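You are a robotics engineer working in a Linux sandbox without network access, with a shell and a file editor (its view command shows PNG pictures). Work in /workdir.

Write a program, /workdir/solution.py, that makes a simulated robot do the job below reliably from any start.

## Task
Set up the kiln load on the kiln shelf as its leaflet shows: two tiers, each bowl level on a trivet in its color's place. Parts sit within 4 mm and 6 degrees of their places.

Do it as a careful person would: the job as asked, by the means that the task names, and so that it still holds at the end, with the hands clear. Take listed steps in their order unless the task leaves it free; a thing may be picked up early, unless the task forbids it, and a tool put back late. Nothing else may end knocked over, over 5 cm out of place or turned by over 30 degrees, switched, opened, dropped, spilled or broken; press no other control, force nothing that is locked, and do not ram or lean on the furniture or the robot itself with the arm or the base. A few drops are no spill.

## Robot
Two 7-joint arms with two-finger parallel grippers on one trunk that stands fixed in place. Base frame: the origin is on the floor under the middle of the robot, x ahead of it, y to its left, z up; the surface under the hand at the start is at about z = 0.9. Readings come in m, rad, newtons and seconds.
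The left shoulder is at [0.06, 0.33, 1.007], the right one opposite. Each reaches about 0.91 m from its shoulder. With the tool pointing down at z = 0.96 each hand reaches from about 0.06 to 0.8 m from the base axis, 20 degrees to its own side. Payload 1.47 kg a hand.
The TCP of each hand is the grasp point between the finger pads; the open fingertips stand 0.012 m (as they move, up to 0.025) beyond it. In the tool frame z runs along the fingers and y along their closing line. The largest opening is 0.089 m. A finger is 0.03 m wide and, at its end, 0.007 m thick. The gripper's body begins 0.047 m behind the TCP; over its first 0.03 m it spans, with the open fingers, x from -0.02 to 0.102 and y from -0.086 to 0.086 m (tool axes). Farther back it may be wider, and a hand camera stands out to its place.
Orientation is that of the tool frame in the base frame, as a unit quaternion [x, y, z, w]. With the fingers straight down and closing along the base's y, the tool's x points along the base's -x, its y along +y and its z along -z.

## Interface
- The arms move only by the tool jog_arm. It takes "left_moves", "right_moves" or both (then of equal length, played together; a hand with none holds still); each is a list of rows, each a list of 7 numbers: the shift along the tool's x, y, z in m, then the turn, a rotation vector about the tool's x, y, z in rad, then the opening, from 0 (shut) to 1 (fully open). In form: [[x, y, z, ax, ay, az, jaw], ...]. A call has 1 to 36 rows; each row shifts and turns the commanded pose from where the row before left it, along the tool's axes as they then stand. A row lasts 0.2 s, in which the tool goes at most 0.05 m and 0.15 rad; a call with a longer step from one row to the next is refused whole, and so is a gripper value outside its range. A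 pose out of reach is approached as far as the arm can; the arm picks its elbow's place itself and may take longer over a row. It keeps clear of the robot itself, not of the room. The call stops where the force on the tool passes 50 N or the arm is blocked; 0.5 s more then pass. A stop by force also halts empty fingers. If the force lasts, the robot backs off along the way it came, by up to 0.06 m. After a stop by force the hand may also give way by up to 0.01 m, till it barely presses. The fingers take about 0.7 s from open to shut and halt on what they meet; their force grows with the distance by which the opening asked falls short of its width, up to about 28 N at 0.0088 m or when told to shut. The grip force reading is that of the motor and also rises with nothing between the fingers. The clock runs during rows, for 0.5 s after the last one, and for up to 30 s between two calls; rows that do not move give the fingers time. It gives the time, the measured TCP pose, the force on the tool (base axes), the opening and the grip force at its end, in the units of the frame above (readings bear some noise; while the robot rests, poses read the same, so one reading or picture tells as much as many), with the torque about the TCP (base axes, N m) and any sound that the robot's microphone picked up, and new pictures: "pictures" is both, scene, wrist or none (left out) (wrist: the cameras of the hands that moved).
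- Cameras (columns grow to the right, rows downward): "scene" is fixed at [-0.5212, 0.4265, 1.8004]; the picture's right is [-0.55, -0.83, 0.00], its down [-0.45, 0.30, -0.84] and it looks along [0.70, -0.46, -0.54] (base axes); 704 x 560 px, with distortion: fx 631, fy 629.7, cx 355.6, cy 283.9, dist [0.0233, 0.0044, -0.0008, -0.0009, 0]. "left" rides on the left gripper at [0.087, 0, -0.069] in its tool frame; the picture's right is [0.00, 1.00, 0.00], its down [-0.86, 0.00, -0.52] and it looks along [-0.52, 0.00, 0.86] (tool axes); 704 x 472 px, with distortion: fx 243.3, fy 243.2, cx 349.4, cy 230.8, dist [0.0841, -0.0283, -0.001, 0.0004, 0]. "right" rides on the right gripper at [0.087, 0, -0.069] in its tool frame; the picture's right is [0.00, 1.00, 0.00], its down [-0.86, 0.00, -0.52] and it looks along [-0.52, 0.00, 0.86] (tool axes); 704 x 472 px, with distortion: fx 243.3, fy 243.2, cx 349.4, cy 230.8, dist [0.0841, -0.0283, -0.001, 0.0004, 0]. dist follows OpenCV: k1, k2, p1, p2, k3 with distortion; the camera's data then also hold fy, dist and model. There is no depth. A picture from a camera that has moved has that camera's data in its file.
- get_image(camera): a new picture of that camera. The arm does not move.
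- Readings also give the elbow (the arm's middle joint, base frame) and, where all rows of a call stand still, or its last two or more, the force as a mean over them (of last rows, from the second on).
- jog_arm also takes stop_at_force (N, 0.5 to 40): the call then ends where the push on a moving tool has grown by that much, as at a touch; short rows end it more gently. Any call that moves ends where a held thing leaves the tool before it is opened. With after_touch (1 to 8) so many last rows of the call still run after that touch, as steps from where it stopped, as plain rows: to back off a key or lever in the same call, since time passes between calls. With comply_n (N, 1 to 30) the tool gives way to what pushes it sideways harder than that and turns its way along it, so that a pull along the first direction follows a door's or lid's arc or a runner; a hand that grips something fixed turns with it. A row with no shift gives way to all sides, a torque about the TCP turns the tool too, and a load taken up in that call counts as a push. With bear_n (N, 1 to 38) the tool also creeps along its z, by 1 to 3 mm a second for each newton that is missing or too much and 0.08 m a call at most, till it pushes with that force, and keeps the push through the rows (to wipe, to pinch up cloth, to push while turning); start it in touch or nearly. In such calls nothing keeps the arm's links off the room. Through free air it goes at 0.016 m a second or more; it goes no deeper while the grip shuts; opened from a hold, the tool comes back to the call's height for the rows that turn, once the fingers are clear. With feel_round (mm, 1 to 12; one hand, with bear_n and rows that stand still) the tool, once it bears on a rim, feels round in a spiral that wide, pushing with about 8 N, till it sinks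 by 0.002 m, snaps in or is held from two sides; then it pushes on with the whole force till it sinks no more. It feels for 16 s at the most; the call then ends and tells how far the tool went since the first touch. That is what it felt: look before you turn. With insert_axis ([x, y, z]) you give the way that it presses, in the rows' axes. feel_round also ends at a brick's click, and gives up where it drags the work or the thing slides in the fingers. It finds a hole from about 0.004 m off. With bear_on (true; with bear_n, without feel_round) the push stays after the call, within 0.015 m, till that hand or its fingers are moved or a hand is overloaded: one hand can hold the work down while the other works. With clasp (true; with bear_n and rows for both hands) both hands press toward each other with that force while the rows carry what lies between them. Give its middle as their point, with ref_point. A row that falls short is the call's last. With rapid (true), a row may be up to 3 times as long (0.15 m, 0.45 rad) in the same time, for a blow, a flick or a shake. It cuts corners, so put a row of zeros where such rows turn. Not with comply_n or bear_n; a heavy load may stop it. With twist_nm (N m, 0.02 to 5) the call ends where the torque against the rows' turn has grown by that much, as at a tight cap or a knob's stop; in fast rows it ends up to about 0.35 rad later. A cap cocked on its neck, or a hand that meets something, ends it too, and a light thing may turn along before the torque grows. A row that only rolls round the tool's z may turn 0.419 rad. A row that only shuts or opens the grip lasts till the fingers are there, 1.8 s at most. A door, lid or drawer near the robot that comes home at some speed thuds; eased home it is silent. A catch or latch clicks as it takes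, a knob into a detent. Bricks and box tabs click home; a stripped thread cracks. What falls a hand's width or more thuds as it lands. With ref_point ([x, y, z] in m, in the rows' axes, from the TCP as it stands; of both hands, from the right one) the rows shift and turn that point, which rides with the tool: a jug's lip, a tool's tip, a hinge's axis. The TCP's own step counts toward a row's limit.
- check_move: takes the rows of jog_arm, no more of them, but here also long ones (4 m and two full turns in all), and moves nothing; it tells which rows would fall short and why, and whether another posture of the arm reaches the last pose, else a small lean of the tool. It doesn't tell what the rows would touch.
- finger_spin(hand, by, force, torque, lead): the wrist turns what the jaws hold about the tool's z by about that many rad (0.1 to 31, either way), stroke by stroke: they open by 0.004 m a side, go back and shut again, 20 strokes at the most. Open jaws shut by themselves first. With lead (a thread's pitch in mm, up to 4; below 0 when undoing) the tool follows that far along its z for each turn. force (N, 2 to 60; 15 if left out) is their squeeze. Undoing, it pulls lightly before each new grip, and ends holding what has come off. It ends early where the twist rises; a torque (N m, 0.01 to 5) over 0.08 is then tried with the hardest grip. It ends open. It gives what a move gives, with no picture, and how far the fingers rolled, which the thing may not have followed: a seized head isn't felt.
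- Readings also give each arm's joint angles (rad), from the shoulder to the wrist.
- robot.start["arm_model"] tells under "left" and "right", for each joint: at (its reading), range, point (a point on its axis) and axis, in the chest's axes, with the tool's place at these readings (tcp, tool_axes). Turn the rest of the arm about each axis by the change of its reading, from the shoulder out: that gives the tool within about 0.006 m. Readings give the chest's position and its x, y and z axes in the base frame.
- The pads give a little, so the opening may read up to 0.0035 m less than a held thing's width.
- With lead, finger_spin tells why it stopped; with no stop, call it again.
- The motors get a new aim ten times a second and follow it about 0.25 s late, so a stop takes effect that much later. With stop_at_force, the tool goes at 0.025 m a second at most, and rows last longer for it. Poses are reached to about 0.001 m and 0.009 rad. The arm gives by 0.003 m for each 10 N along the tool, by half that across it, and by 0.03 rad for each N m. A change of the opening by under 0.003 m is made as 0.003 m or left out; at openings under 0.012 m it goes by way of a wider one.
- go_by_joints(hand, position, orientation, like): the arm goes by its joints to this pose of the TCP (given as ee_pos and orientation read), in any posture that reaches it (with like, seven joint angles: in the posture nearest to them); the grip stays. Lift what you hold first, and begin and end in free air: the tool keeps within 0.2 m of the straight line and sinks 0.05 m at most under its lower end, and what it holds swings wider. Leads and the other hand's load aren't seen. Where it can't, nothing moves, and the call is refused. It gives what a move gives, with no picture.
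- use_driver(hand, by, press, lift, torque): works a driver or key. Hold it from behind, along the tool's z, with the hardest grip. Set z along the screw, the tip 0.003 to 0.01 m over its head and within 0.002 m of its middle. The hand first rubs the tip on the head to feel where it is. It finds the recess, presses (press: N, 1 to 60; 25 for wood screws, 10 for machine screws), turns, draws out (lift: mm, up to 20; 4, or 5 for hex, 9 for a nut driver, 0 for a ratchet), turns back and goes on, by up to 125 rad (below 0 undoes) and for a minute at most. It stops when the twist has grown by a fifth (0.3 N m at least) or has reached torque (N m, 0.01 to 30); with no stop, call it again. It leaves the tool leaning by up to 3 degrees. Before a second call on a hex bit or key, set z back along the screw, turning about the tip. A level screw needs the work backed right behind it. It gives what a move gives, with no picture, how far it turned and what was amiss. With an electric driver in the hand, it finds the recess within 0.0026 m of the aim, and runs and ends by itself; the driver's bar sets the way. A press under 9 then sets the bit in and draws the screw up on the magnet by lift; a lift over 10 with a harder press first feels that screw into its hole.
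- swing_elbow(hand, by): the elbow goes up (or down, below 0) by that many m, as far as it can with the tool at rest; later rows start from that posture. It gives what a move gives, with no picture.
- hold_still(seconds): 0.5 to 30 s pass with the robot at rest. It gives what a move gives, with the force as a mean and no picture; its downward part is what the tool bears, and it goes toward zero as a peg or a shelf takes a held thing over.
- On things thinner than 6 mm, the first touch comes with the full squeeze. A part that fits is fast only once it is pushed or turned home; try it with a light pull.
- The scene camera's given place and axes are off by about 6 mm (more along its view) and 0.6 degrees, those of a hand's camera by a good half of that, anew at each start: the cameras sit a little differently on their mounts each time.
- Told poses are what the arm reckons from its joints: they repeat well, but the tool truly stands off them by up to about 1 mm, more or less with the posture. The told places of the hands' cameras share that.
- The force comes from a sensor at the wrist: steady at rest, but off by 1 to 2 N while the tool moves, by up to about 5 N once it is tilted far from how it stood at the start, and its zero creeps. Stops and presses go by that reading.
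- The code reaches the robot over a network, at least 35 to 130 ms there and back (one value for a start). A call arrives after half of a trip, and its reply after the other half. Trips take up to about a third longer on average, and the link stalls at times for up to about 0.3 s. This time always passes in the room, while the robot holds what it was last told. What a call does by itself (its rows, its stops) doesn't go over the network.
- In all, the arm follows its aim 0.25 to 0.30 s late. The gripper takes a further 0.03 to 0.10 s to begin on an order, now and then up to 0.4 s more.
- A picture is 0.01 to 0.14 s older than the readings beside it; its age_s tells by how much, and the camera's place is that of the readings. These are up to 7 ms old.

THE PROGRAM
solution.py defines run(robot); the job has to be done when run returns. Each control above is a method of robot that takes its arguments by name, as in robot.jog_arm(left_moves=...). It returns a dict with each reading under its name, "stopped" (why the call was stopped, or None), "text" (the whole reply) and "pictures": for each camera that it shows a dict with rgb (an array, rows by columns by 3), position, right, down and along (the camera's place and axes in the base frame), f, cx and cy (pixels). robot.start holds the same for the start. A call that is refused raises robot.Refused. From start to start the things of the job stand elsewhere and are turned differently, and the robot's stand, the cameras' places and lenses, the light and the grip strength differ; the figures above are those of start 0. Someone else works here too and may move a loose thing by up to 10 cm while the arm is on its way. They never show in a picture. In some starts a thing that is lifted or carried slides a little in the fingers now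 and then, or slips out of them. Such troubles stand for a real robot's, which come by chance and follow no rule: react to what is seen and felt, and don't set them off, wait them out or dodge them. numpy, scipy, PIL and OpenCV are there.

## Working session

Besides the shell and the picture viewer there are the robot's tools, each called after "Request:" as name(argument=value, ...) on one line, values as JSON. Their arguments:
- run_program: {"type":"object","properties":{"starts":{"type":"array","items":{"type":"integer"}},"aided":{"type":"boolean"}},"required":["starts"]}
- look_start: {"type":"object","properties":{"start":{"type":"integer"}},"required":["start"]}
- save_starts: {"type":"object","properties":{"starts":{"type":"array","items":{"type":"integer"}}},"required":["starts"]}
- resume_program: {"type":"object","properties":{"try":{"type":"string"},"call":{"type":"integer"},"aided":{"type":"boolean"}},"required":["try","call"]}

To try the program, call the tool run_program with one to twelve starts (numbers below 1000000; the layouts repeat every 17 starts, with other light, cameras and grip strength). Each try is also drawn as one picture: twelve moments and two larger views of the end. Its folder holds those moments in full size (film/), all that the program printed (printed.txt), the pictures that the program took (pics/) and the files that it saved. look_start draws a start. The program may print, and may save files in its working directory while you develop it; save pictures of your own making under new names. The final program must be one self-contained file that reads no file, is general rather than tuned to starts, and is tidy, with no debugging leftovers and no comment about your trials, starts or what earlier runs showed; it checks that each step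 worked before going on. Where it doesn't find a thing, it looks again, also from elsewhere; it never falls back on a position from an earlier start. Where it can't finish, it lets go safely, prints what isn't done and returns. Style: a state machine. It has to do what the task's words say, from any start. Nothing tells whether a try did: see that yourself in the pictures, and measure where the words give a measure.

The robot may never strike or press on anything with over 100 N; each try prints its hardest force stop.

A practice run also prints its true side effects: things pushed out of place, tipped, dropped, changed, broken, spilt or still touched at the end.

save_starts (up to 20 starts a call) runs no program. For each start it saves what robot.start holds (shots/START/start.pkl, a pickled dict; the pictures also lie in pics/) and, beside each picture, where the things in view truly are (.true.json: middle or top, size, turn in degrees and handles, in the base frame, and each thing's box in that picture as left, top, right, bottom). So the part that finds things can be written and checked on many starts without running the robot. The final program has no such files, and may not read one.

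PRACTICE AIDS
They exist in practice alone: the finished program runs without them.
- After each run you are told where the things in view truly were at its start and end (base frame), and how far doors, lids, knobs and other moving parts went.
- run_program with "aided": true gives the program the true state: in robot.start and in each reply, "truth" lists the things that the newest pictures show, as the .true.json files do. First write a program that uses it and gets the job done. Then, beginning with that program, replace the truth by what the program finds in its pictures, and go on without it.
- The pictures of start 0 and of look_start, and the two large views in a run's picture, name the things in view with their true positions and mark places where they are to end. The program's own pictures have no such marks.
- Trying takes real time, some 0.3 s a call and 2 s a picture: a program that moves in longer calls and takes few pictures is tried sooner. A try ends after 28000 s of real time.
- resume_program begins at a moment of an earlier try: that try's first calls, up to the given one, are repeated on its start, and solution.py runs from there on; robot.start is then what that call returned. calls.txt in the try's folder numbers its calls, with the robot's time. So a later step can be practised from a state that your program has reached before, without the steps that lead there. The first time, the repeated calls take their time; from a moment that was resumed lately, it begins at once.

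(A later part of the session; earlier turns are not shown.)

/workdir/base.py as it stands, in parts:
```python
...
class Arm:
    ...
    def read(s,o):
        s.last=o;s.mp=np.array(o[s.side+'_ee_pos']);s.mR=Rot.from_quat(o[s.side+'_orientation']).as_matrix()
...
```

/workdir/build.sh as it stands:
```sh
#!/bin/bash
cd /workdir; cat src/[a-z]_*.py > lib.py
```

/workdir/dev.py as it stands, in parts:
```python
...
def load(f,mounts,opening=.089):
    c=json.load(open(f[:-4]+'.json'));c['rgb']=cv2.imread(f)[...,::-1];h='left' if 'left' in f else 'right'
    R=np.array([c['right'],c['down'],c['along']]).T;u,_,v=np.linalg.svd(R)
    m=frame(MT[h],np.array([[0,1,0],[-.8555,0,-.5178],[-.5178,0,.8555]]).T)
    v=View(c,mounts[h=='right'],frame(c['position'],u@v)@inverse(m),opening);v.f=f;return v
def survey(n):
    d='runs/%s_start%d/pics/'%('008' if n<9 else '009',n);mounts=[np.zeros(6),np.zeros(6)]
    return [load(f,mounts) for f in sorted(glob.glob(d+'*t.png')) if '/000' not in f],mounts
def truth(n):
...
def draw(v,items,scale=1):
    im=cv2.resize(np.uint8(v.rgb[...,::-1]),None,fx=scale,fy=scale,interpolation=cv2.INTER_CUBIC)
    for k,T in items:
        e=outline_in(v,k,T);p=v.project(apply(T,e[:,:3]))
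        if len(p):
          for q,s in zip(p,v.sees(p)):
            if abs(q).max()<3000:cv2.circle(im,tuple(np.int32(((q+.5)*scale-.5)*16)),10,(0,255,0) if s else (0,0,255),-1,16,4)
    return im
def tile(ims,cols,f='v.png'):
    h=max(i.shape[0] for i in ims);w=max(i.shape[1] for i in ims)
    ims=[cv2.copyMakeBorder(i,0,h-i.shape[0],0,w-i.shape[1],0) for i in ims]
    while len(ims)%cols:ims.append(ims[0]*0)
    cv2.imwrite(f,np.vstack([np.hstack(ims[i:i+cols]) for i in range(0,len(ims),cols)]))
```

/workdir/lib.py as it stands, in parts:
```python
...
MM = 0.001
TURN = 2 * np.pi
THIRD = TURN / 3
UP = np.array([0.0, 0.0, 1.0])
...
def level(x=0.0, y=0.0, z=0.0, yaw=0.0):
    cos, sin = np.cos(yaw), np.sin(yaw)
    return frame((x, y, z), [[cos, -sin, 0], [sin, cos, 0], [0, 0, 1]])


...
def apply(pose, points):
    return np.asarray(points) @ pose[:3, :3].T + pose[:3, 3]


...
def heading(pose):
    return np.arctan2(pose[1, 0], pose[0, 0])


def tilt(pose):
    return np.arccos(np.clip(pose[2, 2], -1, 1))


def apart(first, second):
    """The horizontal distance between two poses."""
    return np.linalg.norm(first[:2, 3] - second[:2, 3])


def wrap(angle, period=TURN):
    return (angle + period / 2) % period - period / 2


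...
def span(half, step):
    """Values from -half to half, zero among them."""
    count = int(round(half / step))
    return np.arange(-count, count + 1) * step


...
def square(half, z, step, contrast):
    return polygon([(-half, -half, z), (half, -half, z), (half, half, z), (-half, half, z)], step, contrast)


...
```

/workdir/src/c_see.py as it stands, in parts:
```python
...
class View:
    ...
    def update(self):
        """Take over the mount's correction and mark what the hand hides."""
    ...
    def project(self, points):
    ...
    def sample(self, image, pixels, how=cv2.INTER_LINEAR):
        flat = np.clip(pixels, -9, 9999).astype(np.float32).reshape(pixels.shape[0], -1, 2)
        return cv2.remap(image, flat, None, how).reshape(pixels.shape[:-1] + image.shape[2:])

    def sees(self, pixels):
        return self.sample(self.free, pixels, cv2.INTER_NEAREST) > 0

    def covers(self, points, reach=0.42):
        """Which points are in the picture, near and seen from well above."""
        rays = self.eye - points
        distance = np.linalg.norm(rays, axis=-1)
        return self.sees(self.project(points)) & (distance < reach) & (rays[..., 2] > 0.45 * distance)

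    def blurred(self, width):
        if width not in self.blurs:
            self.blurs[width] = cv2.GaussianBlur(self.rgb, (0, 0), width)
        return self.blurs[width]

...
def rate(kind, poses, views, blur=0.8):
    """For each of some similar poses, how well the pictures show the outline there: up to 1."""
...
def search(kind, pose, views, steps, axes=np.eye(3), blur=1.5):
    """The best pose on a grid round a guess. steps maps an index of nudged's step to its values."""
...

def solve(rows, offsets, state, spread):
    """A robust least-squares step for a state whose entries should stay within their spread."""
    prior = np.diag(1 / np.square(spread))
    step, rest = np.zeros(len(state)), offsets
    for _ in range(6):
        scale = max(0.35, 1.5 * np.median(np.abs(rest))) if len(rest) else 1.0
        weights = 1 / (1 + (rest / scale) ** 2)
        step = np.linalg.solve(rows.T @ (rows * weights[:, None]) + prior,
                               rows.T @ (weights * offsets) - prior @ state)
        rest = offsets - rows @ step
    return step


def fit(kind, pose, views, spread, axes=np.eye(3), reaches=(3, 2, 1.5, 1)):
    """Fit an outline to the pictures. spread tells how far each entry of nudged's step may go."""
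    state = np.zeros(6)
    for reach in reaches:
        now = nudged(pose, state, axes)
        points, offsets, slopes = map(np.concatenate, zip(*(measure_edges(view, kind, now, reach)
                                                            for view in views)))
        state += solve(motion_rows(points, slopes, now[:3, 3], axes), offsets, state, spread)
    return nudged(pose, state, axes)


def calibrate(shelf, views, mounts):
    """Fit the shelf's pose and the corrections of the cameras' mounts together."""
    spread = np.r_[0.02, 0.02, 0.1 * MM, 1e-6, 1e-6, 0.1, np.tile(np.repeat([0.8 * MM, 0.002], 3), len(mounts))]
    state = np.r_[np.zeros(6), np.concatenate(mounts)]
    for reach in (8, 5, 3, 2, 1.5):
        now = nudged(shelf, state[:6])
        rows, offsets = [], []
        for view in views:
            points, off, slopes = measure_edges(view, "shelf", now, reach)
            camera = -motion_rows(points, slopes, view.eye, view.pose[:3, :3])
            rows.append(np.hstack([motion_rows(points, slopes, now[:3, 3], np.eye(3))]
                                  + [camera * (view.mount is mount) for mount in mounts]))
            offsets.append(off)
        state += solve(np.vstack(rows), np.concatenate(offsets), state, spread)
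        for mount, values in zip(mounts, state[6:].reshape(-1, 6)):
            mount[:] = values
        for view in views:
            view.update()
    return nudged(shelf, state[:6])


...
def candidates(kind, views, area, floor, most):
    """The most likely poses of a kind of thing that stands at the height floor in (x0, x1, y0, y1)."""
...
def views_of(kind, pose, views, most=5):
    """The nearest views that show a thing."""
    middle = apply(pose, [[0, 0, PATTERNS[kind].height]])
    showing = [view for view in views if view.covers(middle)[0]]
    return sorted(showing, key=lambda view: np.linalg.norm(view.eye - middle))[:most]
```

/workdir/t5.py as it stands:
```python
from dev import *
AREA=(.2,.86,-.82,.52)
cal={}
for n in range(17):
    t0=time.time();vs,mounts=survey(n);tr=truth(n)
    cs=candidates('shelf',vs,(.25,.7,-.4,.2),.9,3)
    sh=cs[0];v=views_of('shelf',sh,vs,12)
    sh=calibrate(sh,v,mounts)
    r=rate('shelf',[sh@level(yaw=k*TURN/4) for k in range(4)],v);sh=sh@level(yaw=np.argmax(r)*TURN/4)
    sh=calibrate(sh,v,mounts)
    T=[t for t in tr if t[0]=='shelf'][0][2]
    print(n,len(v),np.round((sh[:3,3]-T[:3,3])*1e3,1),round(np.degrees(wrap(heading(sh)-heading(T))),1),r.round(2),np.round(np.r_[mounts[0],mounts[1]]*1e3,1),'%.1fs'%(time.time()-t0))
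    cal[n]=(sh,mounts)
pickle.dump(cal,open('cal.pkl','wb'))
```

View /workdir/v.png

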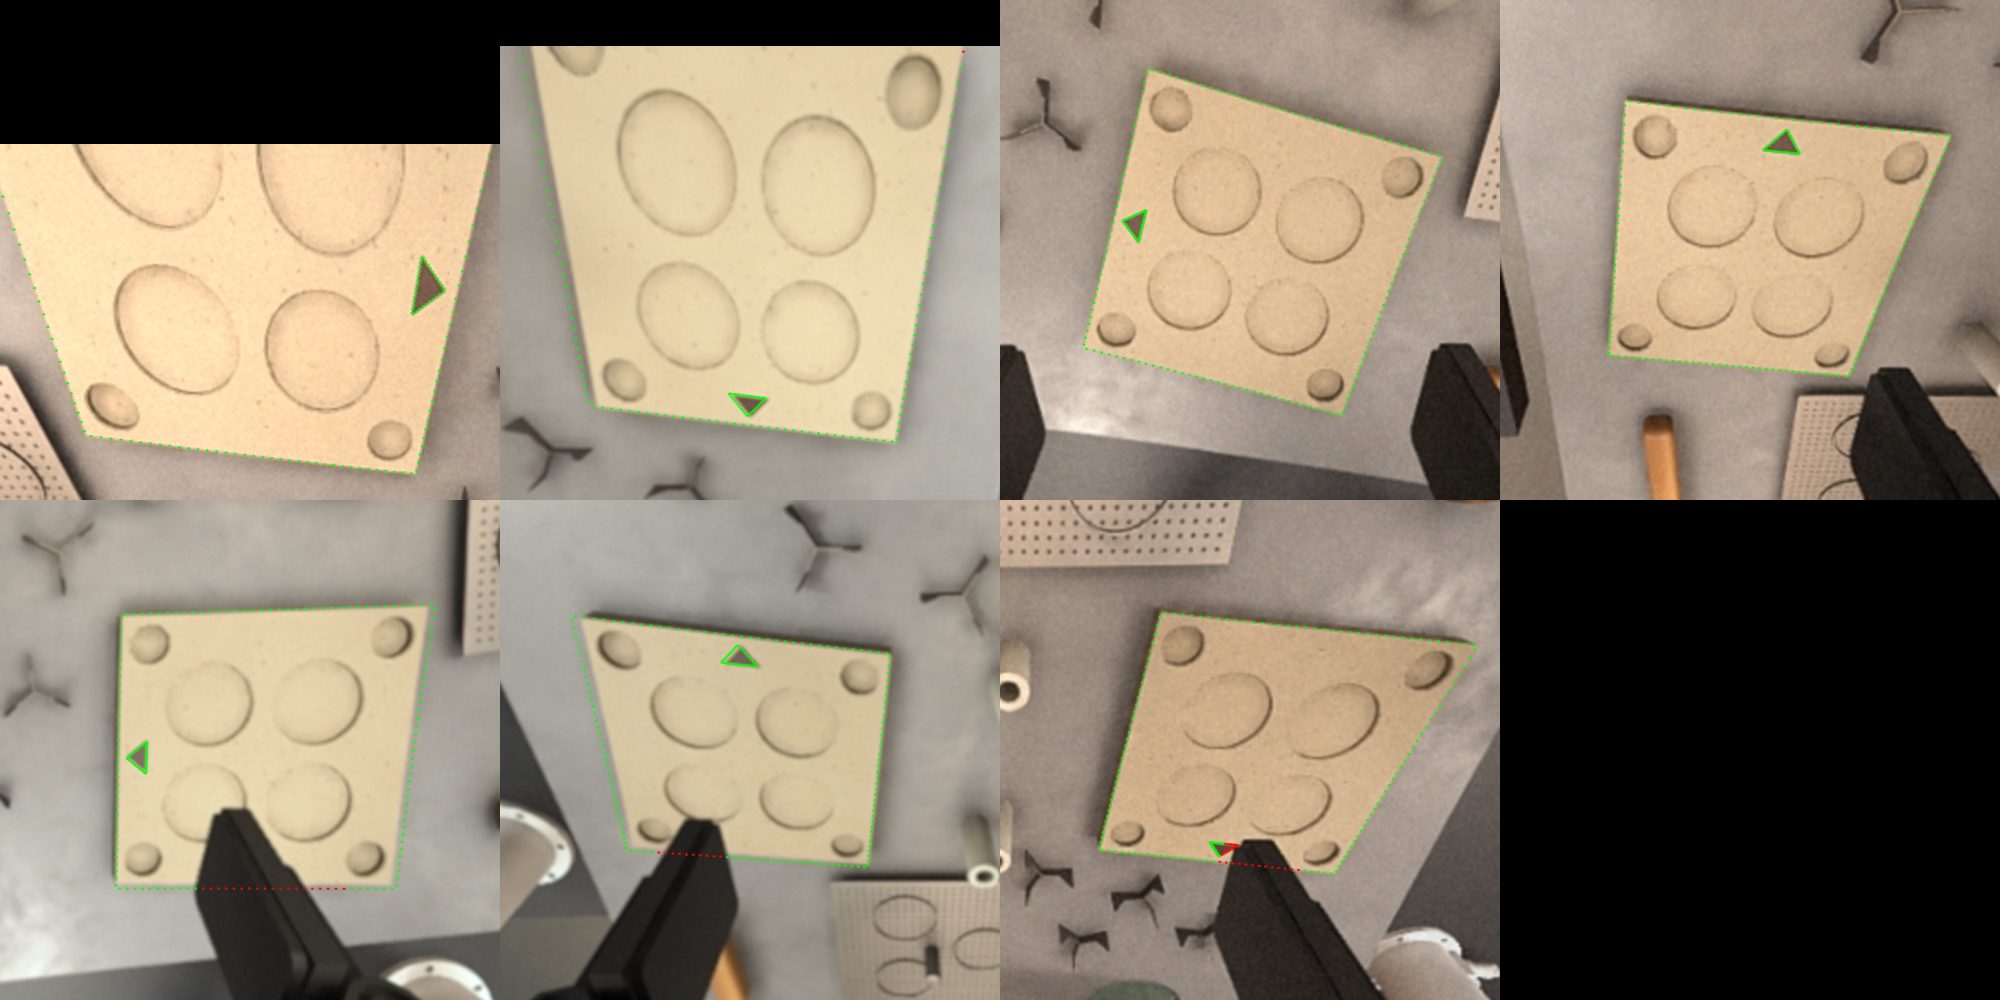

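```bash
cd /workdir; python - <<'E'
import re
s=open('src/c_see.py').read()
s=s.replace('''def solve(rows, offsets, state, spread):
    """A robust least-squares step for a state whose entries should stay within their spread."""
    prior = np.diag(1 / np.square(spread))
    step, rest = np.zeros(len(state)), offsets
    for _ in range(6):
        scale = max(0.35, 1.5 * np.median(np.abs(rest))) if len(rest) else 1.0
''','''def solve(rows, offsets, state, spread, reach):
    """A robust least-squares step for a state whose entries should stay within their spread."""
    prior = np.diag(1 / np.square(spread))
    rest = offsets
    for scale in np.geomspace(reach, reach / 3, 5):
''')
s=s.replace("axes), offsets, state, spread)","axes), offsets, state, spread, reach)")
s=s.replace("np.concatenate(offsets), state, spread)","np.concatenate(offsets), state, spread, reach)")
s=s.replace("np.repeat([0.8 * MM, 0.002], 3)","[MM, MM, 2 * MM, 0.002, 0.002, 0.002]").replace("for reach in (8, 5, 3, 2, 1.5):","for reach in (12, 9, 6, 4, 3, 2, 1.5):")
open('src/c_see.py','w').write(s)
E
./build.sh; python t5.py
```

```text
0 8 [ 0.8 -1.5 -0.1] 0.3 [0.93 0.73 0.73 0.74] [ 3.8 -0.3 -4.9 -2.1  2.6 -1.6  1.5  3.6 -4.  -5.7  1.6 -1.7] 0.9s
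1 7 [ 0.2 -1.2 -0. ] 0.5 [0.79 0.76 0.76 0.95] [ 2.6 -4.5  0.8  1.8  2.1 -2.   2.3  3.6 -2.7 -4.7  1.5  0.9] 0.9s
2 7 [-0.1  0.2 -0. ] -0.3 [0.76 0.76 0.78 0.95] [ 0.9  2.8 -4.3 -6.1  5.4 -2.  -2.4  3.3 -1.1 -1.8  2.3 -0.4] 0.8s
3 7 [ 0.5 -0.4 -0. ] 0.0 [0.92 0.71 0.71 0.74] [-0.3 -0.5 -1.1  2.8 -0.5  2.3  0.6  0.4 -0.1 -1.2  5.8  0.3] 0.8s
4 7 [ 0.1 -0.8  0. ] 0.0 [0.93 0.74 0.73 0.75] [ 2.8  0.  -6.1  0.8  4.6 -5.7  3.2 -1.  -0.1  2.9  4.6 -0.9] 0.8s
5 7 [-0.1  0.2 -0.2] 0.2 [0.95 0.77 0.77 0.77] [-0.6 -0.   6.5 -0.1 -2.4  2.5 -0.1  1.7  5.6  3.1  2.9  3.4] 0.8s
6 6 [-0.8 -0.2 -0.1] 0.2 [0.74 0.92 0.71 0.76] [ 1.7 -1.7  0.1  4.5 -0.6 -1.5  0.8  0.9 -9.7 -0.5  1.1  0.3] 0.8s
7 7 [0.4 0.9 0. ] -0.1 [0.95 0.76 0.76 0.78] [ 2.2 -3.   0.9  2.8  2.5 -5.3  3.5  0.7 -0.3  3.  -0.7  1.2] 0.8s
8 7 [-0.1 -0.3 -0. ] 0.1 [0.94 0.74 0.74 0.74] [-0.3 -0.9 -0.1  4.   1.1  3.7  2.1 -0.6  2.4 -1.3  1.8  1.1] 0.8s
9 7 [-0.3 -1.6 -0.1] 0.2 [0.94 0.75 0.73 0.73] [ 1.5 -0.6  0.4 -1.7 -0.5  2.1 -1.2  3.5  0.5 -5.  -3.7  5.2] 0.8s
10 7 [ 0.  -0.2 -0.1] -0.5 [0.76 0.76 0.75 0.93] [ 0.3 -1.1 -6.1  1.3  2.9  8.3  0.4 -0.6 -8.7  1.9 -2.1  2.9] 0.8s
11 7 [-1.  -0.2  0. ] -0.4 [0.93 0.73 0.75 0.75] [ 4.2 -1.2 -2.5 -0.9  1.7 -3.5  1.2 -1.6 -0.4  0.3  2.6  5.2] 0.8s
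12 7 [-0.2 -0.6 -0.1] -0.0 [0.92 0.77 0.74 0.73] [-0.2  2.6 -1.4 -2.6 -3.5 -1.3 -0.8 -0.3  1.4  1.5 -1.   1.5] 0.8s
13 7 [-0.1 -0.4 -0.1] -0.0 [0.74 0.73 0.93 0.78] [-0.5 -0.6 -9.6  3.4 -3.8  0.8  0.7  0.3 -2.1 -0.1  0.5  2.1] 0.8s
14 7 [ 0.5  0.8 -0.1] 0.5 [0.94 0.74 0.74 0.74] [ 1.7  0.5 -4.5 -1.5  4.4 -3.  -0.1 -0.1  0.3 -0.7 -1.2 -0.4] 0.8s
15 7 [-0.3  0.2  0.1] -0.0 [0.74 0.94 0.75 0.77] [ 0.1  1.2 -0.1  0.8  1.1 -3.8 -0.4 -1.1  5.4  0.1  2.8 -3.4] 0.8s
16 8 [-1. -1. -0.] -0.2 [0.8  0.92 0.75 0.75] [ 1.3  0.8 -6.3 -0.7  0.8 -4.4  3.6  1.6 -0.4 -1.8  3.7 -1.3] 0.8s
```

```bash
cd /workdir; cat >> src/c_see.py <<'E'

ON_SUPPORT = np.array([0.01, 0.01, 0.1 * MM, 1e-6, 1e-6, 0.2])


def refine(kind, pose, views):
    """The pose of a thing that stands level near a guess, and its rating."""
    if kind == "deck":
        turns = [search(kind, pose @ level(yaw=index * THIRD), views,
                        {0: span(1.5 * MM, 1.5 * MM), 1: span(1.5 * MM, 1.5 * MM), 5: span(0.04, 0.013)}, blur=0.8)
                 for index in range(3)]
        pose = turns[np.argmax(rate(kind, turns, views))]
    pose = fit(kind, pose, views, ON_SUPPORT, reaches=(1, 1, 1) if kind == "deck" else (3, 2, 1.5, 1))
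    return rate(kind, [pose], views)[0], pose


def find(kind, views, area, floor, most):
    """Rated poses of a kind of thing, the best first."""
    rated = []
    for guess in candidates(kind, views, area, floor, most):
        showing = views_of(kind, guess, views)
        if showing:
            rated.append(refine(kind, guess, showing))
    return sorted(rated, key=lambda each: -each[0])

E
cat >> dev.py <<'E'
def calsurvey(n):
    sh,m=pickle.load(open('cal.pkl','rb'))[n];vs,mounts=survey(n)
    for a,b in zip(mounts,m):a[:]=b
    for v in vs:v.update()
    return vs,sh
E
./build.sh; cat > t7.py <<'E'
from dev import *
AREA=(.2,.86,-.82,.52)
kinds=sys.argv[1].split(',')
for n in map(int,sys.argv[2:]) if sys.argv[2:] else range(17):
  vs,sh=calsurvey(n);tr=truth(n)
  for k in kinds:
    t0=time.time();N={'trivet':7,'bowl':7,'post':4,'deck':1,'jar':1}[k]
    f=find(k,vs,AREA,.9,2*N+4)
    errs=[]
    for kk,_,T in tr:
        if kk==k:
            i=np.argmin([apart(T,p) for s,p in f]);errs.append((i,apart(T,f[i][1])*1e3,np.degrees(wrap(heading(T)-heading(f[i][1]),THIRD if k=='trivet' else TURN)) if k in('trivet','deck') else 0))
    e=np.array(errs) if errs else np.zeros((1,3))
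    print(n,k,np.round([s for s,p in f[:N]],2),np.round([s for s,p in f[N:N+2]],2),'rank',int(e[:,0].max()),'err %.1f %.1f'%(e[:,1].max(),abs(e[:,2]).max()),'%.1fs'%(time.time()-t0), f[0][1][:2,3] if k=='jar' else '')
E
python t7.py trivet; python t7.py post
```

```text
0 trivet [0.92 0.9  0.9  0.88 0.88 0.87 0.84] [0.48 0.28] rank 6 err 1.6 1.1 1.5s 
1 trivet [0.93 0.88 0.87 0.86 0.86 0.81 0.69] [0.5  0.32] rank 6 err 1.8 0.4 1.3s 
2 trivet [0.86 0.86 0.84 0.81 0.8  0.72 0.65] [0.25 0.24] rank 5 err 1.5 1.1 1.3s 
3 trivet [0.89 0.85 0.84 0.79 0.74 0.66 0.51] [0.29 0.24] rank 6 err 2.1 1.5 1.2s 
4 trivet [0.84 0.77 0.72 0.7  0.67 0.67 0.6 ] [0.27 0.26] rank 6 err 1.2 0.8 1.3s 
5 trivet [0.88 0.85 0.81 0.81 0.78 0.67 0.62] [0.56 0.28] rank 5 err 1.5 1.2 1.3s 
6 trivet [0.92 0.9  0.89 0.82 0.76 0.73 0.72] [0.29 0.27] rank 6 err 1.3 1.1 1.3s 
7 trivet [0.89 0.86 0.83 0.8  0.79 0.68 0.55] [0.49 0.31] rank 5 err 1.6 2.2 1.3s 
8 trivet [0.91 0.89 0.88 0.87 0.85 0.8  0.79] [0.56 0.33] rank 6 err 1.4 0.8 1.3s 
9 trivet [0.91 0.88 0.86 0.83 0.77 0.76 0.71] [0.3  0.27] rank 6 err 1.0 0.7 1.3s 
10 trivet [0.83 0.74 0.73 0.72 0.72 0.7  0.59] [0.58 0.32] rank 6 err 3.0 2.7 1.2s 
11 trivet [0.9  0.89 0.88 0.69 0.58 0.52 0.49] [0.28 0.27] rank 6 err 1.5 0.8 1.2s 
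12 trivet [0.81 0.8  0.75 0.74 0.71 0.65 0.52] [0.33 0.33] rank 6 err 2.0 2.2 1.3s 
13 trivet [0.85 0.84 0.81 0.81 0.74 0.65 0.53] [0.3  0.25] rank 5 err 1.1 0.9 1.2s 
14 trivet [0.91 0.88 0.85 0.82 0.74 0.6  0.49] [0.29 0.28] rank 6 err 1.0 1.5 1.2s 
15 trivet [0.89 0.88 0.84 0.8  0.79 0.79 0.53] [0.48 0.34] rank 5 err 1.1 0.6 1.2s 
16 trivet [0.86 0.85 0.84 0.82 0.82 0.78 0.64] [0.56 0.33] rank 4 err 2.2 0.6 1.1s 
0 post [0.83 0.81 0.81 0.76] [0.47 0.35] rank 3 err 2.3 0.0 1.0s 
1 post [0.81 0.8  0.78 0.71] [0.4  0.38] rank 3 err 1.4 0.0 0.9s 
2 post [0.85 0.82 0.8  0.76] [0.41 0.41] rank 3 err 0.9 0.0 0.9s 
3 post [0.83 0.79 0.73 0.67] [0.49 0.39] rank 3 err 1.2 0.0 0.9s 
4 post [0.83 0.81 0.8  0.71] [0.42 0.37] rank 3 err 1.7 0.0 0.9s 
5 post [0.85 0.84 0.81 0.79] [0.47 0.47] rank 3 err 0.5 0.0 0.8s 
6 post [0.89 0.88 0.81 0.81] [0.38 0.36] rank 3 err 0.7 0.0 0.8s 
7 post [0.82 0.75 0.74 0.73] [0.43 0.38] rank 3 err 1.1 0.0 0.9s 
8 post [0.85 0.84 0.83 0.83] [0.5  0.43] rank 3 err 0.7 0.0 0.9s 
9 post [0.89 0.83 0.82 0.8 ] [0.46 0.43] rank 3 err 2.0 0.0 0.9s 
10 post [0.74 0.73 0.68 0.68] [0.45 0.43] rank 3 err 1.4 0.0 0.9s 
11 post [0.88 0.87 0.82 0.77] [0.45 0.44] rank 3 err 0.9 0.0 0.9s 
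12 post [0.78 0.73 0.73 0.68] [0.48 0.39] rank 3 err 2.0 0.0 0.9s 
13 post [0.81 0.78 0.78 0.76] [0.44 0.39] rank 3 err 0.9 0.0 0.9s 
14 post [0.86 0.84 0.82 0.79] [0.39 0.39] rank 3 err 0.4 0.0 0.9s 
15 post [0.84 0.82 0.79 0.77] [0.47 0.36] rank 3 err 1.6 0.0 0.9s 
16 post [0.82 0.72 0.69 0.61] [0.42 0.42] rank 3 err 2.8 0.0 0.8s 
```

```bash
cd /workdir; python t7.py bowl; python t7.py deck; python t7.py jar
```

```text
0 bowl [0.86 0.83 0.83 0.79 0.72 0.67 0.63] [0.56 0.54] rank 5 err 3.9 0.0 1.1s 
1 bowl [0.85 0.82 0.8  0.79 0.79 0.74 0.73] [0.49 0.46] rank 6 err 2.3 0.0 0.9s 
2 bowl [0.79 0.77 0.76 0.74 0.69 0.64 0.63] [0.49 0.45] rank 6 err 1.8 0.0 0.9s 
3 bowl [0.81 0.81 0.78 0.74 0.74 0.74 0.69] [0.54 0.5 ] rank 6 err 1.8 0.0 0.9s 
4 bowl [0.85 0.81 0.8  0.78 0.78 0.73 0.7 ] [0.52 0.51] rank 5 err 3.5 0.0 0.9s 
5 bowl [0.79 0.76 0.76 0.75 0.73 0.71 0.66] [0.48 0.47] rank 5 err 1.5 0.0 0.9s 
6 bowl [0.89 0.88 0.82 0.81 0.79 0.75 0.71] [0.53 0.5 ] rank 6 err 0.9 0.0 0.9s 
7 bowl [0.81 0.77 0.73 0.71 0.71 0.7  0.68] [0.45 0.44] rank 6 err 2.7 0.0 0.9s 
8 bowl [0.86 0.86 0.85 0.85 0.84 0.8  0.77] [0.55 0.54] rank 5 err 1.9 0.0 0.9s 
9 bowl [0.83 0.82 0.82 0.8  0.74 0.74 0.72] [0.54 0.47] rank 6 err 1.9 0.0 0.9s 
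10 bowl [0.85 0.84 0.79 0.77 0.75 0.73 0.65] [0.51 0.47] rank 5 err 2.6 0.0 1.0s 
11 bowl [0.84 0.83 0.8  0.77 0.76 0.75 0.69] [0.51 0.49] rank 5 err 2.3 0.0 1.0s 
12 bowl [0.81 0.81 0.8  0.79 0.75 0.71 0.63] [0.45 0.44] rank 6 err 1.8 0.0 1.0s 
13 bowl [0.84 0.82 0.8  0.8  0.8  0.71 0.7 ] [0.48 0.47] rank 5 err 2.0 0.0 1.0s 
14 bowl [0.87 0.85 0.81 0.8  0.8  0.75 0.68] [0.51 0.49] rank 5 err 1.6 0.0 0.9s 
15 bowl [0.83 0.81 0.8  0.8  0.76 0.76 0.64] [0.51 0.5 ] rank 5 err 1.9 0.0 0.9s 
16 bowl [0.82 0.77 0.75 0.75 0.72 0.7  0.69] [0.49 0.48] rank 5 err 2.6 0.0 0.9s 
0 deck [0.49] [0.25 0.18] rank 0 err 2.6 0.5 1.8s 
1 deck [0.44] [0.04 0.04] rank 0 err 1.6 0.4 1.6s 
2 deck [0.3] [0.05 0.04] rank 0 err 0.5 0.4 1.7s 
3 deck [0.33] [0.05 0.04] rank 0 err 0.7 0.2 1.6s 
4 deck [0.43] [0.28 0.23] rank 0 err 1.1 0.6 1.7s 
5 deck [0.48] [0.33 0.33] rank 0 err 0.5 0.0 1.8s 
6 deck [0.6] [0.06 0.04] rank 0 err 0.3 0.3 1.5s 
7 deck [0.35] [0.05 0.04] rank 0 err 0.6 0.0 1.7s 
8 deck [0.66] [0.44 0.38] rank 0 err 0.1 0.0 1.7s 
9 deck [0.62] [0.05 0.05] rank 0 err 1.6 0.1 1.6s 
10 deck [0.48] [0.35 0.32] rank 0 err 0.5 0.5 1.5s 
11 deck [0.51] [0.04 0.04] rank 0 err 1.1 0.1 1.5s 
12 deck [0.28] [0.05 0.05] rank 0 err 0.4 0.2 1.4s 
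13 deck [0.51] [0.35 0.28] rank 0 err 0.6 0.0 1.7s 
14 deck [0.58] [0.41 0.33] rank 0 err 0.8 0.3 1.7s 
15 deck [0.51] [0.26 0.05] rank 0 err 1.3 0.1 1.8s 
16 deck [0.43] [0.31 0.3 ] rank 0 err 0.4 0.1 1.8s 
0 jar [0.62] [0.37 0.37] rank 0 err 0.0 0.0 0.5s [0.4218 0.3001]
1 jar [0.66] [0.38 0.36] rank 0 err 0.0 0.0 0.4s [0.57   0.2001]
2 jar [0.63] [0.35 0.24] rank 0 err 0.0 0.0 0.4s [0.5199 0.1002]
3 jar [0.65] [0.4  0.34] rank 0 err 0.0 0.0 0.4s [0.4194 0.1007]
4 jar [0.64] [0.38 0.38] rank 0 err 0.0 0.0 0.4s [0.4182 0.1996]
5 jar [0.75] [0.33 0.31] rank 0 err 0.0 0.0 0.4s [0.5203 0.2502]
6 jar [0.73] [0.4  0.37] rank 0 err 0.0 0.0 0.4s [0.4203 0.1506]
7 jar [0.69] [0.29 0.2 ] rank 0 err 0.0 0.0 0.5s [0.5199 0.1002]
8 jar [0.65] [0.25 0.24] rank 0 err 0.0 0.0 0.5s [0.4212 0.3005]
9 jar [0.75] [0.39 0.35] rank 0 err 0.0 0.0 0.5s [0.4198 0.1498]
10 jar [0.73] [0.32 0.28] rank 0 err 0.0 0.0 0.5s [0.5225 0.2506]
11 jar [0.66] [0.4  0.39] rank 0 err 0.0 0.0 0.5s [0.4693 0.1001]
12 jar [0.71] [0.36 0.35] rank 0 err 0.0 0.0 0.5s [0.5207 0.1494]
13 jar [0.72] [0.32 0.27] rank 0 err 0.0 0.0 0.4s [0.4692 0.1986]
14 jar [0.69] [0.39 0.36] rank 0 err 0.0 0.0 0.4s [0.4196 0.2003]
15 jar [0.68] [0.3  0.28] rank 0 err 0.0 0.0 0.4s [0.4199 0.2407]
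16 jar [0.61] [0.27 0.24] rank 0 err 0.0 0.0 0.4s [0.5701 0.2968]
```

```bash
cd /workdir; cat > t8.py <<'E'
from dev import *
AREA=(.2,.86,-.82,.52)
def crop(v,k,T,sc=5,h=30,z=.01):
    im=draw(v,[(k,T)],sc);c=np.int32(v.project(T[:3,3]+z*UP)*sc);h*=sc
    return cv2.copyMakeBorder(im,h,h,h,h,0)[c[1]:c[1]+2*h,c[0]:c[0]+2*h]
if __name__=='__main__':
  ims=[]
  for n,k,idx in [(10,'trivet',6),(10,'trivet',7),(11,'trivet',6),(5,'trivet',7),(0,'bowl',5),(0,'bowl',6)]:
    vs,sh=calsurvey(n);s,T=find(k,vs,AREA,.9,18)[idx];v=views_of(k,T,vs)
    print(n,k,T[:2,3],[rate(k,[T],[x])[0].round(2) for x in v])
    c=[crop(x,k,T) for x in v];ims+=c+[c[0]*0]*(5-len(c))
  tile(ims,5)
E
python t8.py
```

```text
10 trivet [0.4646 0.1254] [np.float64(-0.04), np.float64(0.64), np.float64(0.57), np.float64(0.71), np.float64(0.67)]
10 trivet [ 0.6998 -0.6407] [np.float64(0.58)]
11 trivet [0.562 0.167] [np.float64(0.78), np.float64(0.62), np.float64(0.01), np.float64(-0.04), np.float64(0.83)]
5 trivet [ 0.7    -0.6399] [np.float64(0.56)]
0 bowl [ 0.647  -0.3369] [np.float64(0.67)]
0 bowl [ 0.5544 -0.3503] [np.float64(0.51), np.float64(0.56), np.float64(0.59)]
```

View /workdir/v.png

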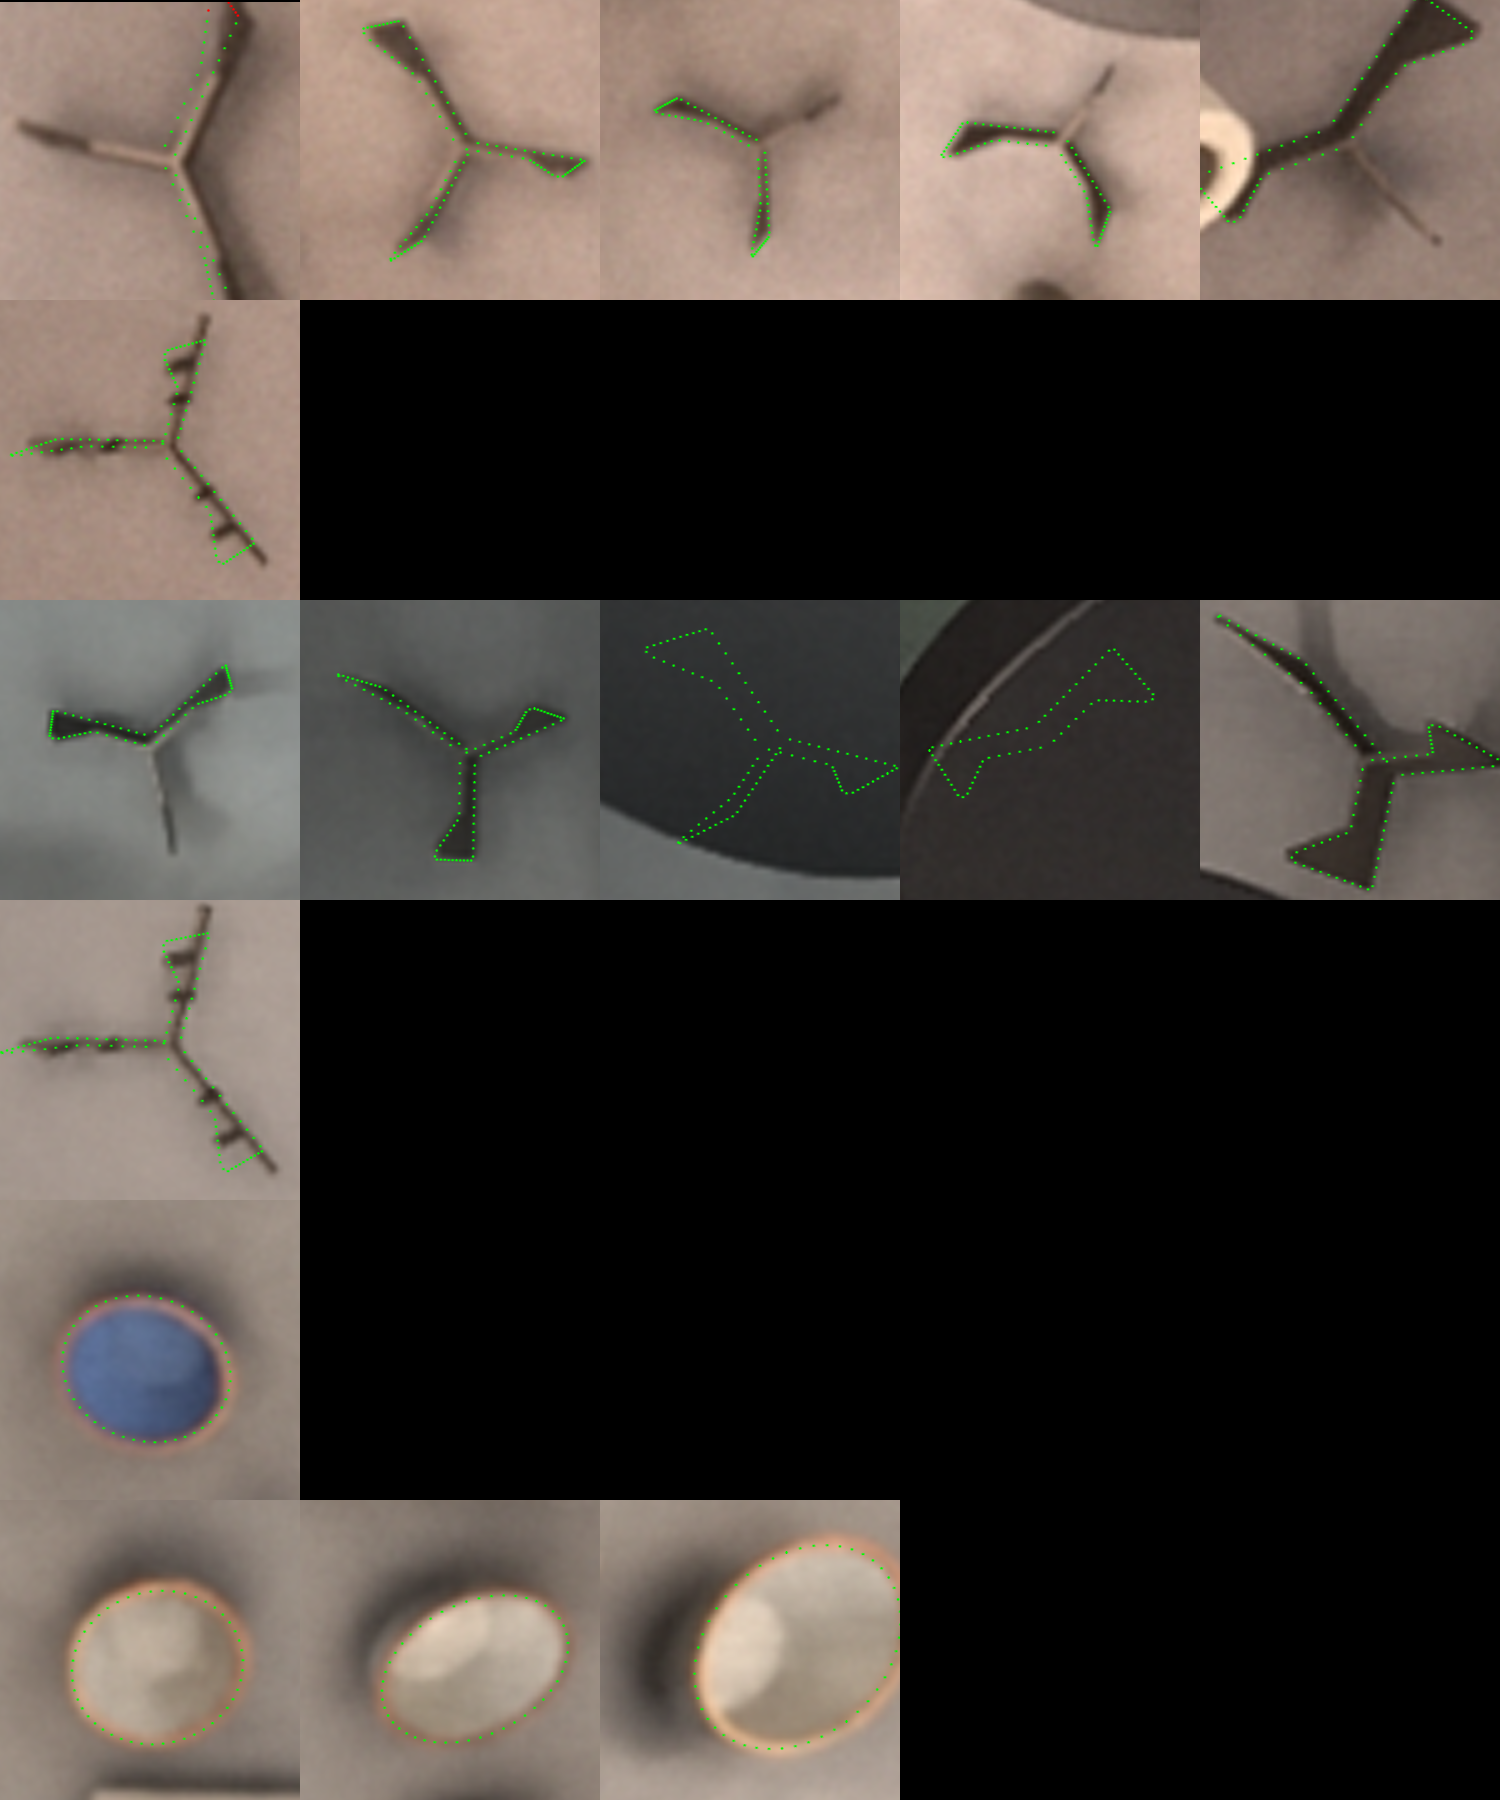

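```bash
cd /workdir; cat > t9.py <<'E'
from dev import *
ims=[];L={}
for n in range(17):
    vs,sh=calsurvey(n);t0=time.time()
    T=search('leaflet',level(.72,.15,.9),vs,{0:span(.15,.006),1:span(.3,.012)},blur=3)
    T=fit('leaflet',T,vs,[.01,.01,.002,1e-6,.01,.05],reaches=(8,5,3,2));L[n]=T
    print(n,T[:3,3],round(heading(T),3),round(tilt(T),3),rate('leaflet',[T],vs).round(2),'%.1f'%(time.time()-t0))
    a,b=np.meshgrid(np.linspace(.22,-.22,440),np.linspace(.31,-.01,320))
    P=apply(T,np.stack([b*.5,a,b*.866],-1));st=[]
    num=0;den=1e-9
    for v in vs:
        p=v.project(P);r=v.eye-P;d=np.linalg.norm(r,axis=-1);w=v.sees(p)*(np.clip(r@[-.866,0,.5]/d,0,1)/d)**6
        num=num+w[...,None]*v.sample(v.rgb,p,cv2.INTER_CUBIC);den=den+w
    im=np.uint8(np.clip(num/den[...,None],0,255))[...,::-1].copy();cv2.putText(im,str(n),(5,20),0,.7,(0,0,255),2);ims.append(im)
tile(ims,4);pickle.dump(L,open('leaf.pkl','wb'))
E
python t9.py
```

```text
0 [0.6355 0.0785 0.9043] -0.005 0.011 [0.9] 1.2
1 [0.7742 0.0132 0.904 ] 0.002 0.0 [0.88] 1.1
2 [ 0.7267 -0.0965  0.9051] -0.022 0.027 [0.83] 1.1
3 [ 0.6411 -0.1026  0.9049] 0.019 0.009 [0.89] 1.1
4 [0.6331 0.0232 0.9049] 0.016 0.004 [0.92] 1.1
5 [0.681  0.0693 0.9046] 0.039 0.01 [0.83] 1.1
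6 [ 0.6302 -0.0008  0.9035] -0.035 0.006 [0.87] 1.1
7 [ 0.7119 -0.0529  0.9058] 0.002 0.004 [0.81] 1.1
8 [0.6416 0.0671 0.9056] -0.017 0.013 [0.81] 1.1
9 [ 0.6328 -0.0558  0.9043] 0.028 0.007 [0.85] 1.1
10 [0.7251 0.1145 0.9049] -0.034 0.001 [0.76] 1.1
11 [ 0.6917 -0.0638  0.9041] 0.005 0.007 [0.85] 1.1
12 [ 0.7313 -0.0181  0.9046] -0.069 0.004 [0.77] 1.1
13 [0.687  0.021  0.9055] -0.001 0.0 [0.82] 1.0
14 [0.6377 0.0188 0.9054] 0.031 0.007 [0.88] 1.1
15 [0.6304 0.0931 0.9049] -0.044 0.013 [0.86] 1.1
16 [0.7767 0.1216 0.9056] -0.025 0.008 [0.78] 1.1
```

View /workdir/v.png

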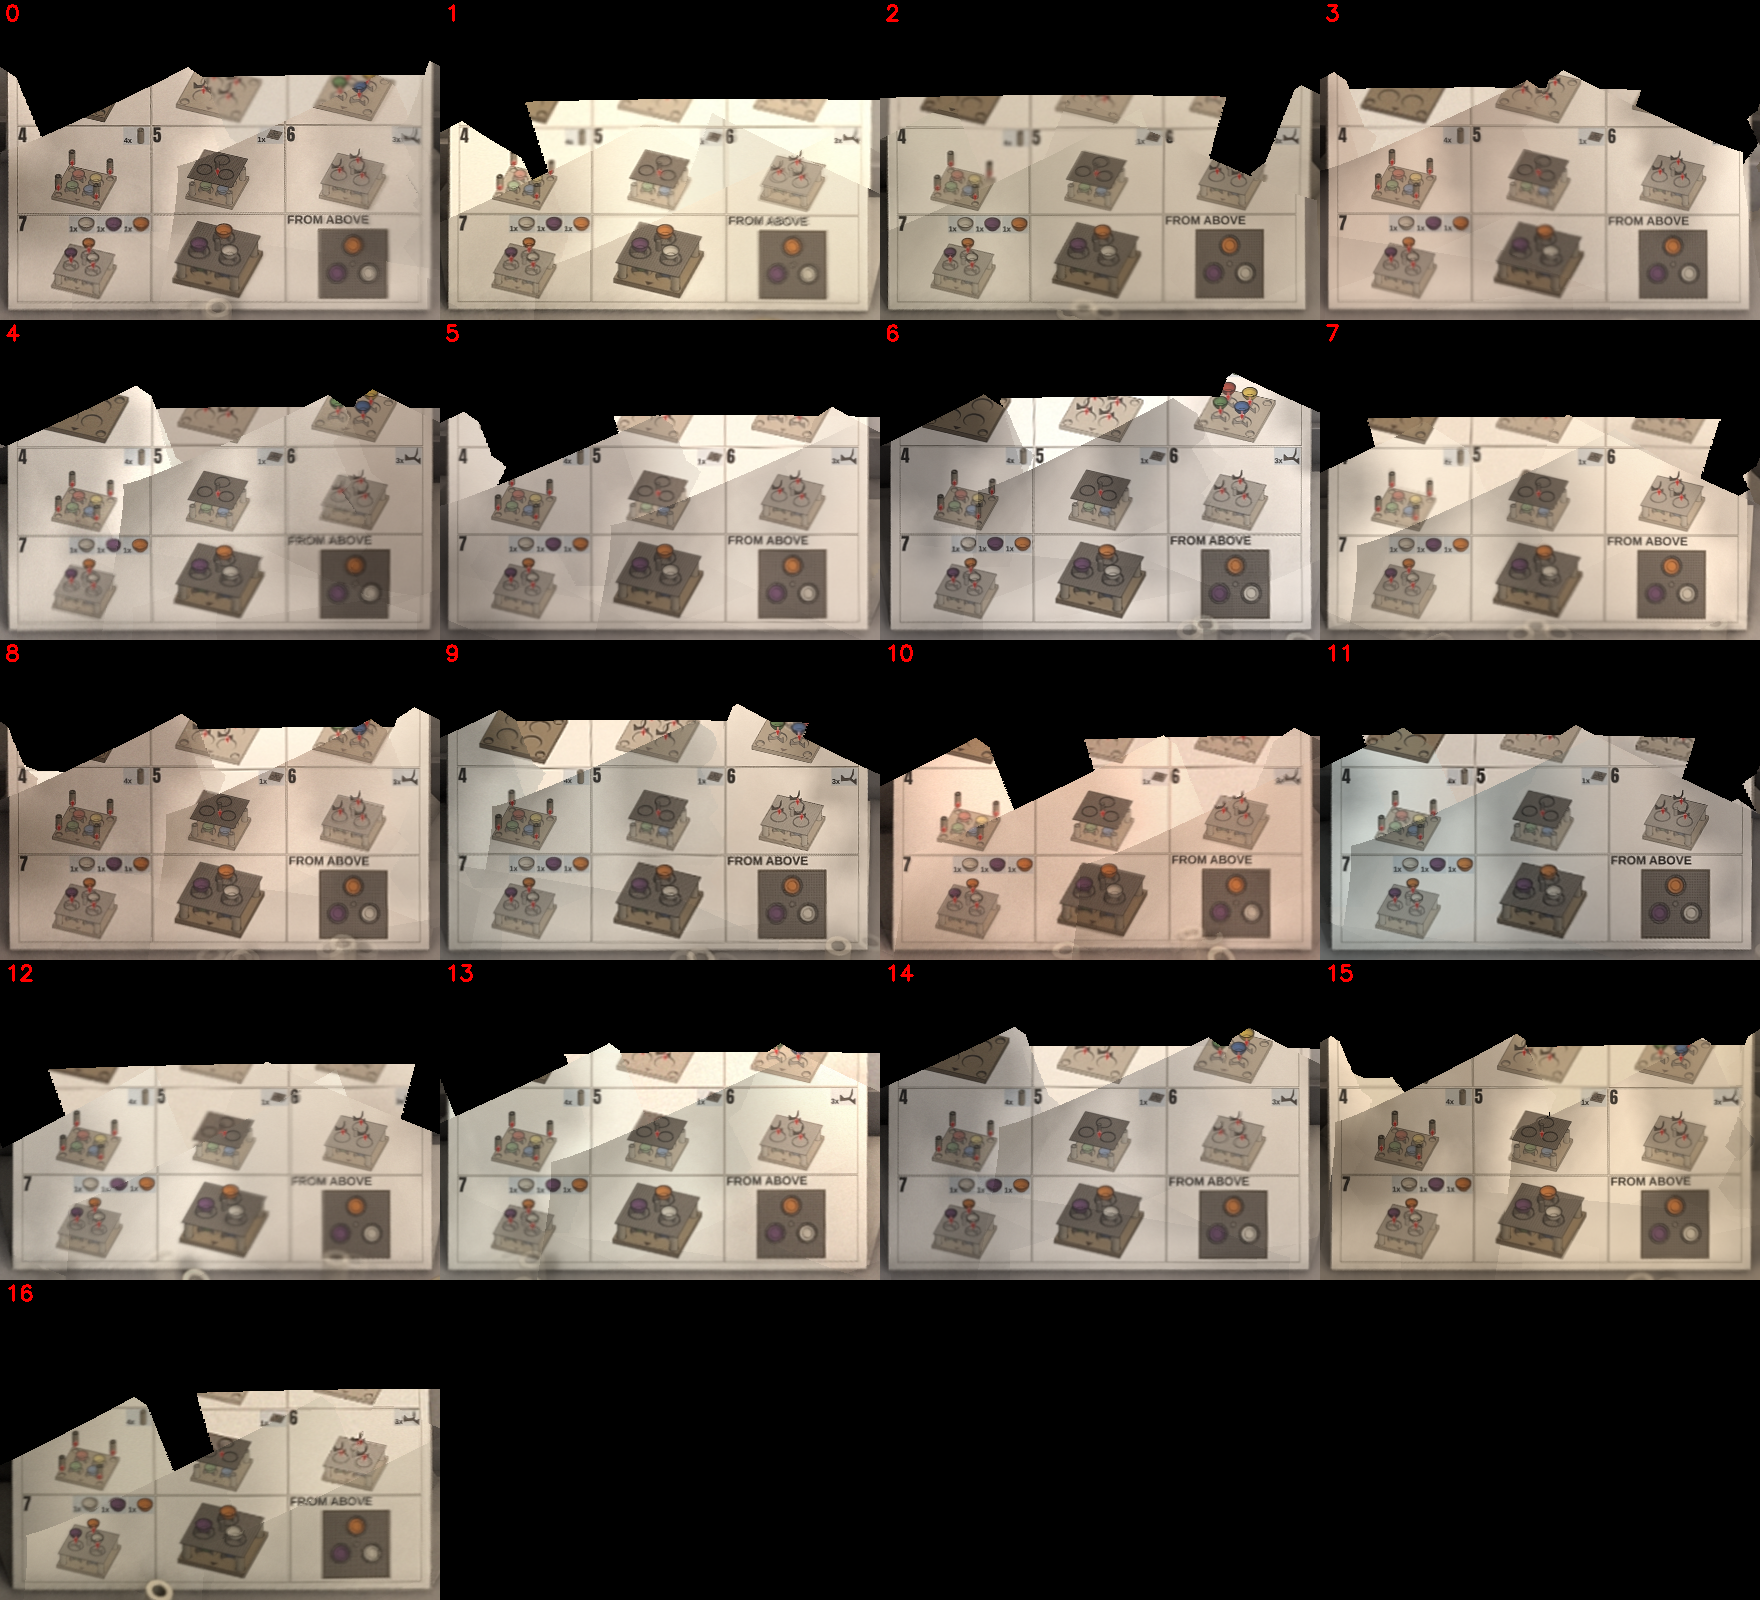

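```bash
cd /workdir; cat > t10.py <<'E'
from dev import *
AREA=(.2,.86,-.82,.52)
def tint(v,P):
    p=v.project(P);ok=v.sees(p);c=np.log(v.sample(v.blurred(.8),p)[ok]+5)
    return c[:,[0,2]]-c[:,[1]]
D={}
for n in range(17):
    vs,sh=calsurvey(n);tr=truth(n)
    g=np.array([(x,y,.9) for x in np.arange(.35,.8,.02) for y in np.arange(-.7,.4,.02)])
    grey={}
    for h in('left','right'):grey[h]=np.median(np.vstack([tint(v,g[v.covers(g)]) for v in vs if h in v.f]),0)
    out=[]
    for s,T in find('bowl',vs,AREA,.9,18)[:7]:
        P=apply(T,[(x,y,.02) for x in span(.012,.003) for y in span(.012,.003)])
        c=np.median(np.vstack([tint(v,P)-grey['left' if 'left' in v.f else 'right'] for v in views_of('bowl',T,vs,3)]),0)
        nm=[t[1] for t in tr if t[0]=='bowl' and apart(t[2],T)<.01]
        nm=nm[0] if nm else ('white' if np.hypot(*c)<.2 else 'purple')
        D.setdefault(nm,[]).append(c)
for k,v in D.items():v=np.array(v);print(k,len(v),v.mean(0).round(2),v.min(0).round(2),v.max(0).round(2))
E
python t10.py
```

```text
green 17 [-0.27 -0.34] [-0.29 -0.35] [-0.26 -0.33]
red 17 [ 0.64 -0.11] [ 0.63 -0.13] [ 0.67 -0.11]
orange 17 [ 0.4  -0.52] [ 0.38 -0.53] [ 0.44 -0.49]
yellow 17 [ 0.11 -0.64] [ 0.11 -0.66] [ 0.13 -0.62]
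purple 17 [0.26 0.31] [0.25 0.3 ] [0.27 0.32]
blue 17 [-0.26  0.36] [-0.27  0.34] [-0.25  0.37]
white 17 [-0.   -0.03] [-0.01 -0.04] [ 0.   -0.02]
```

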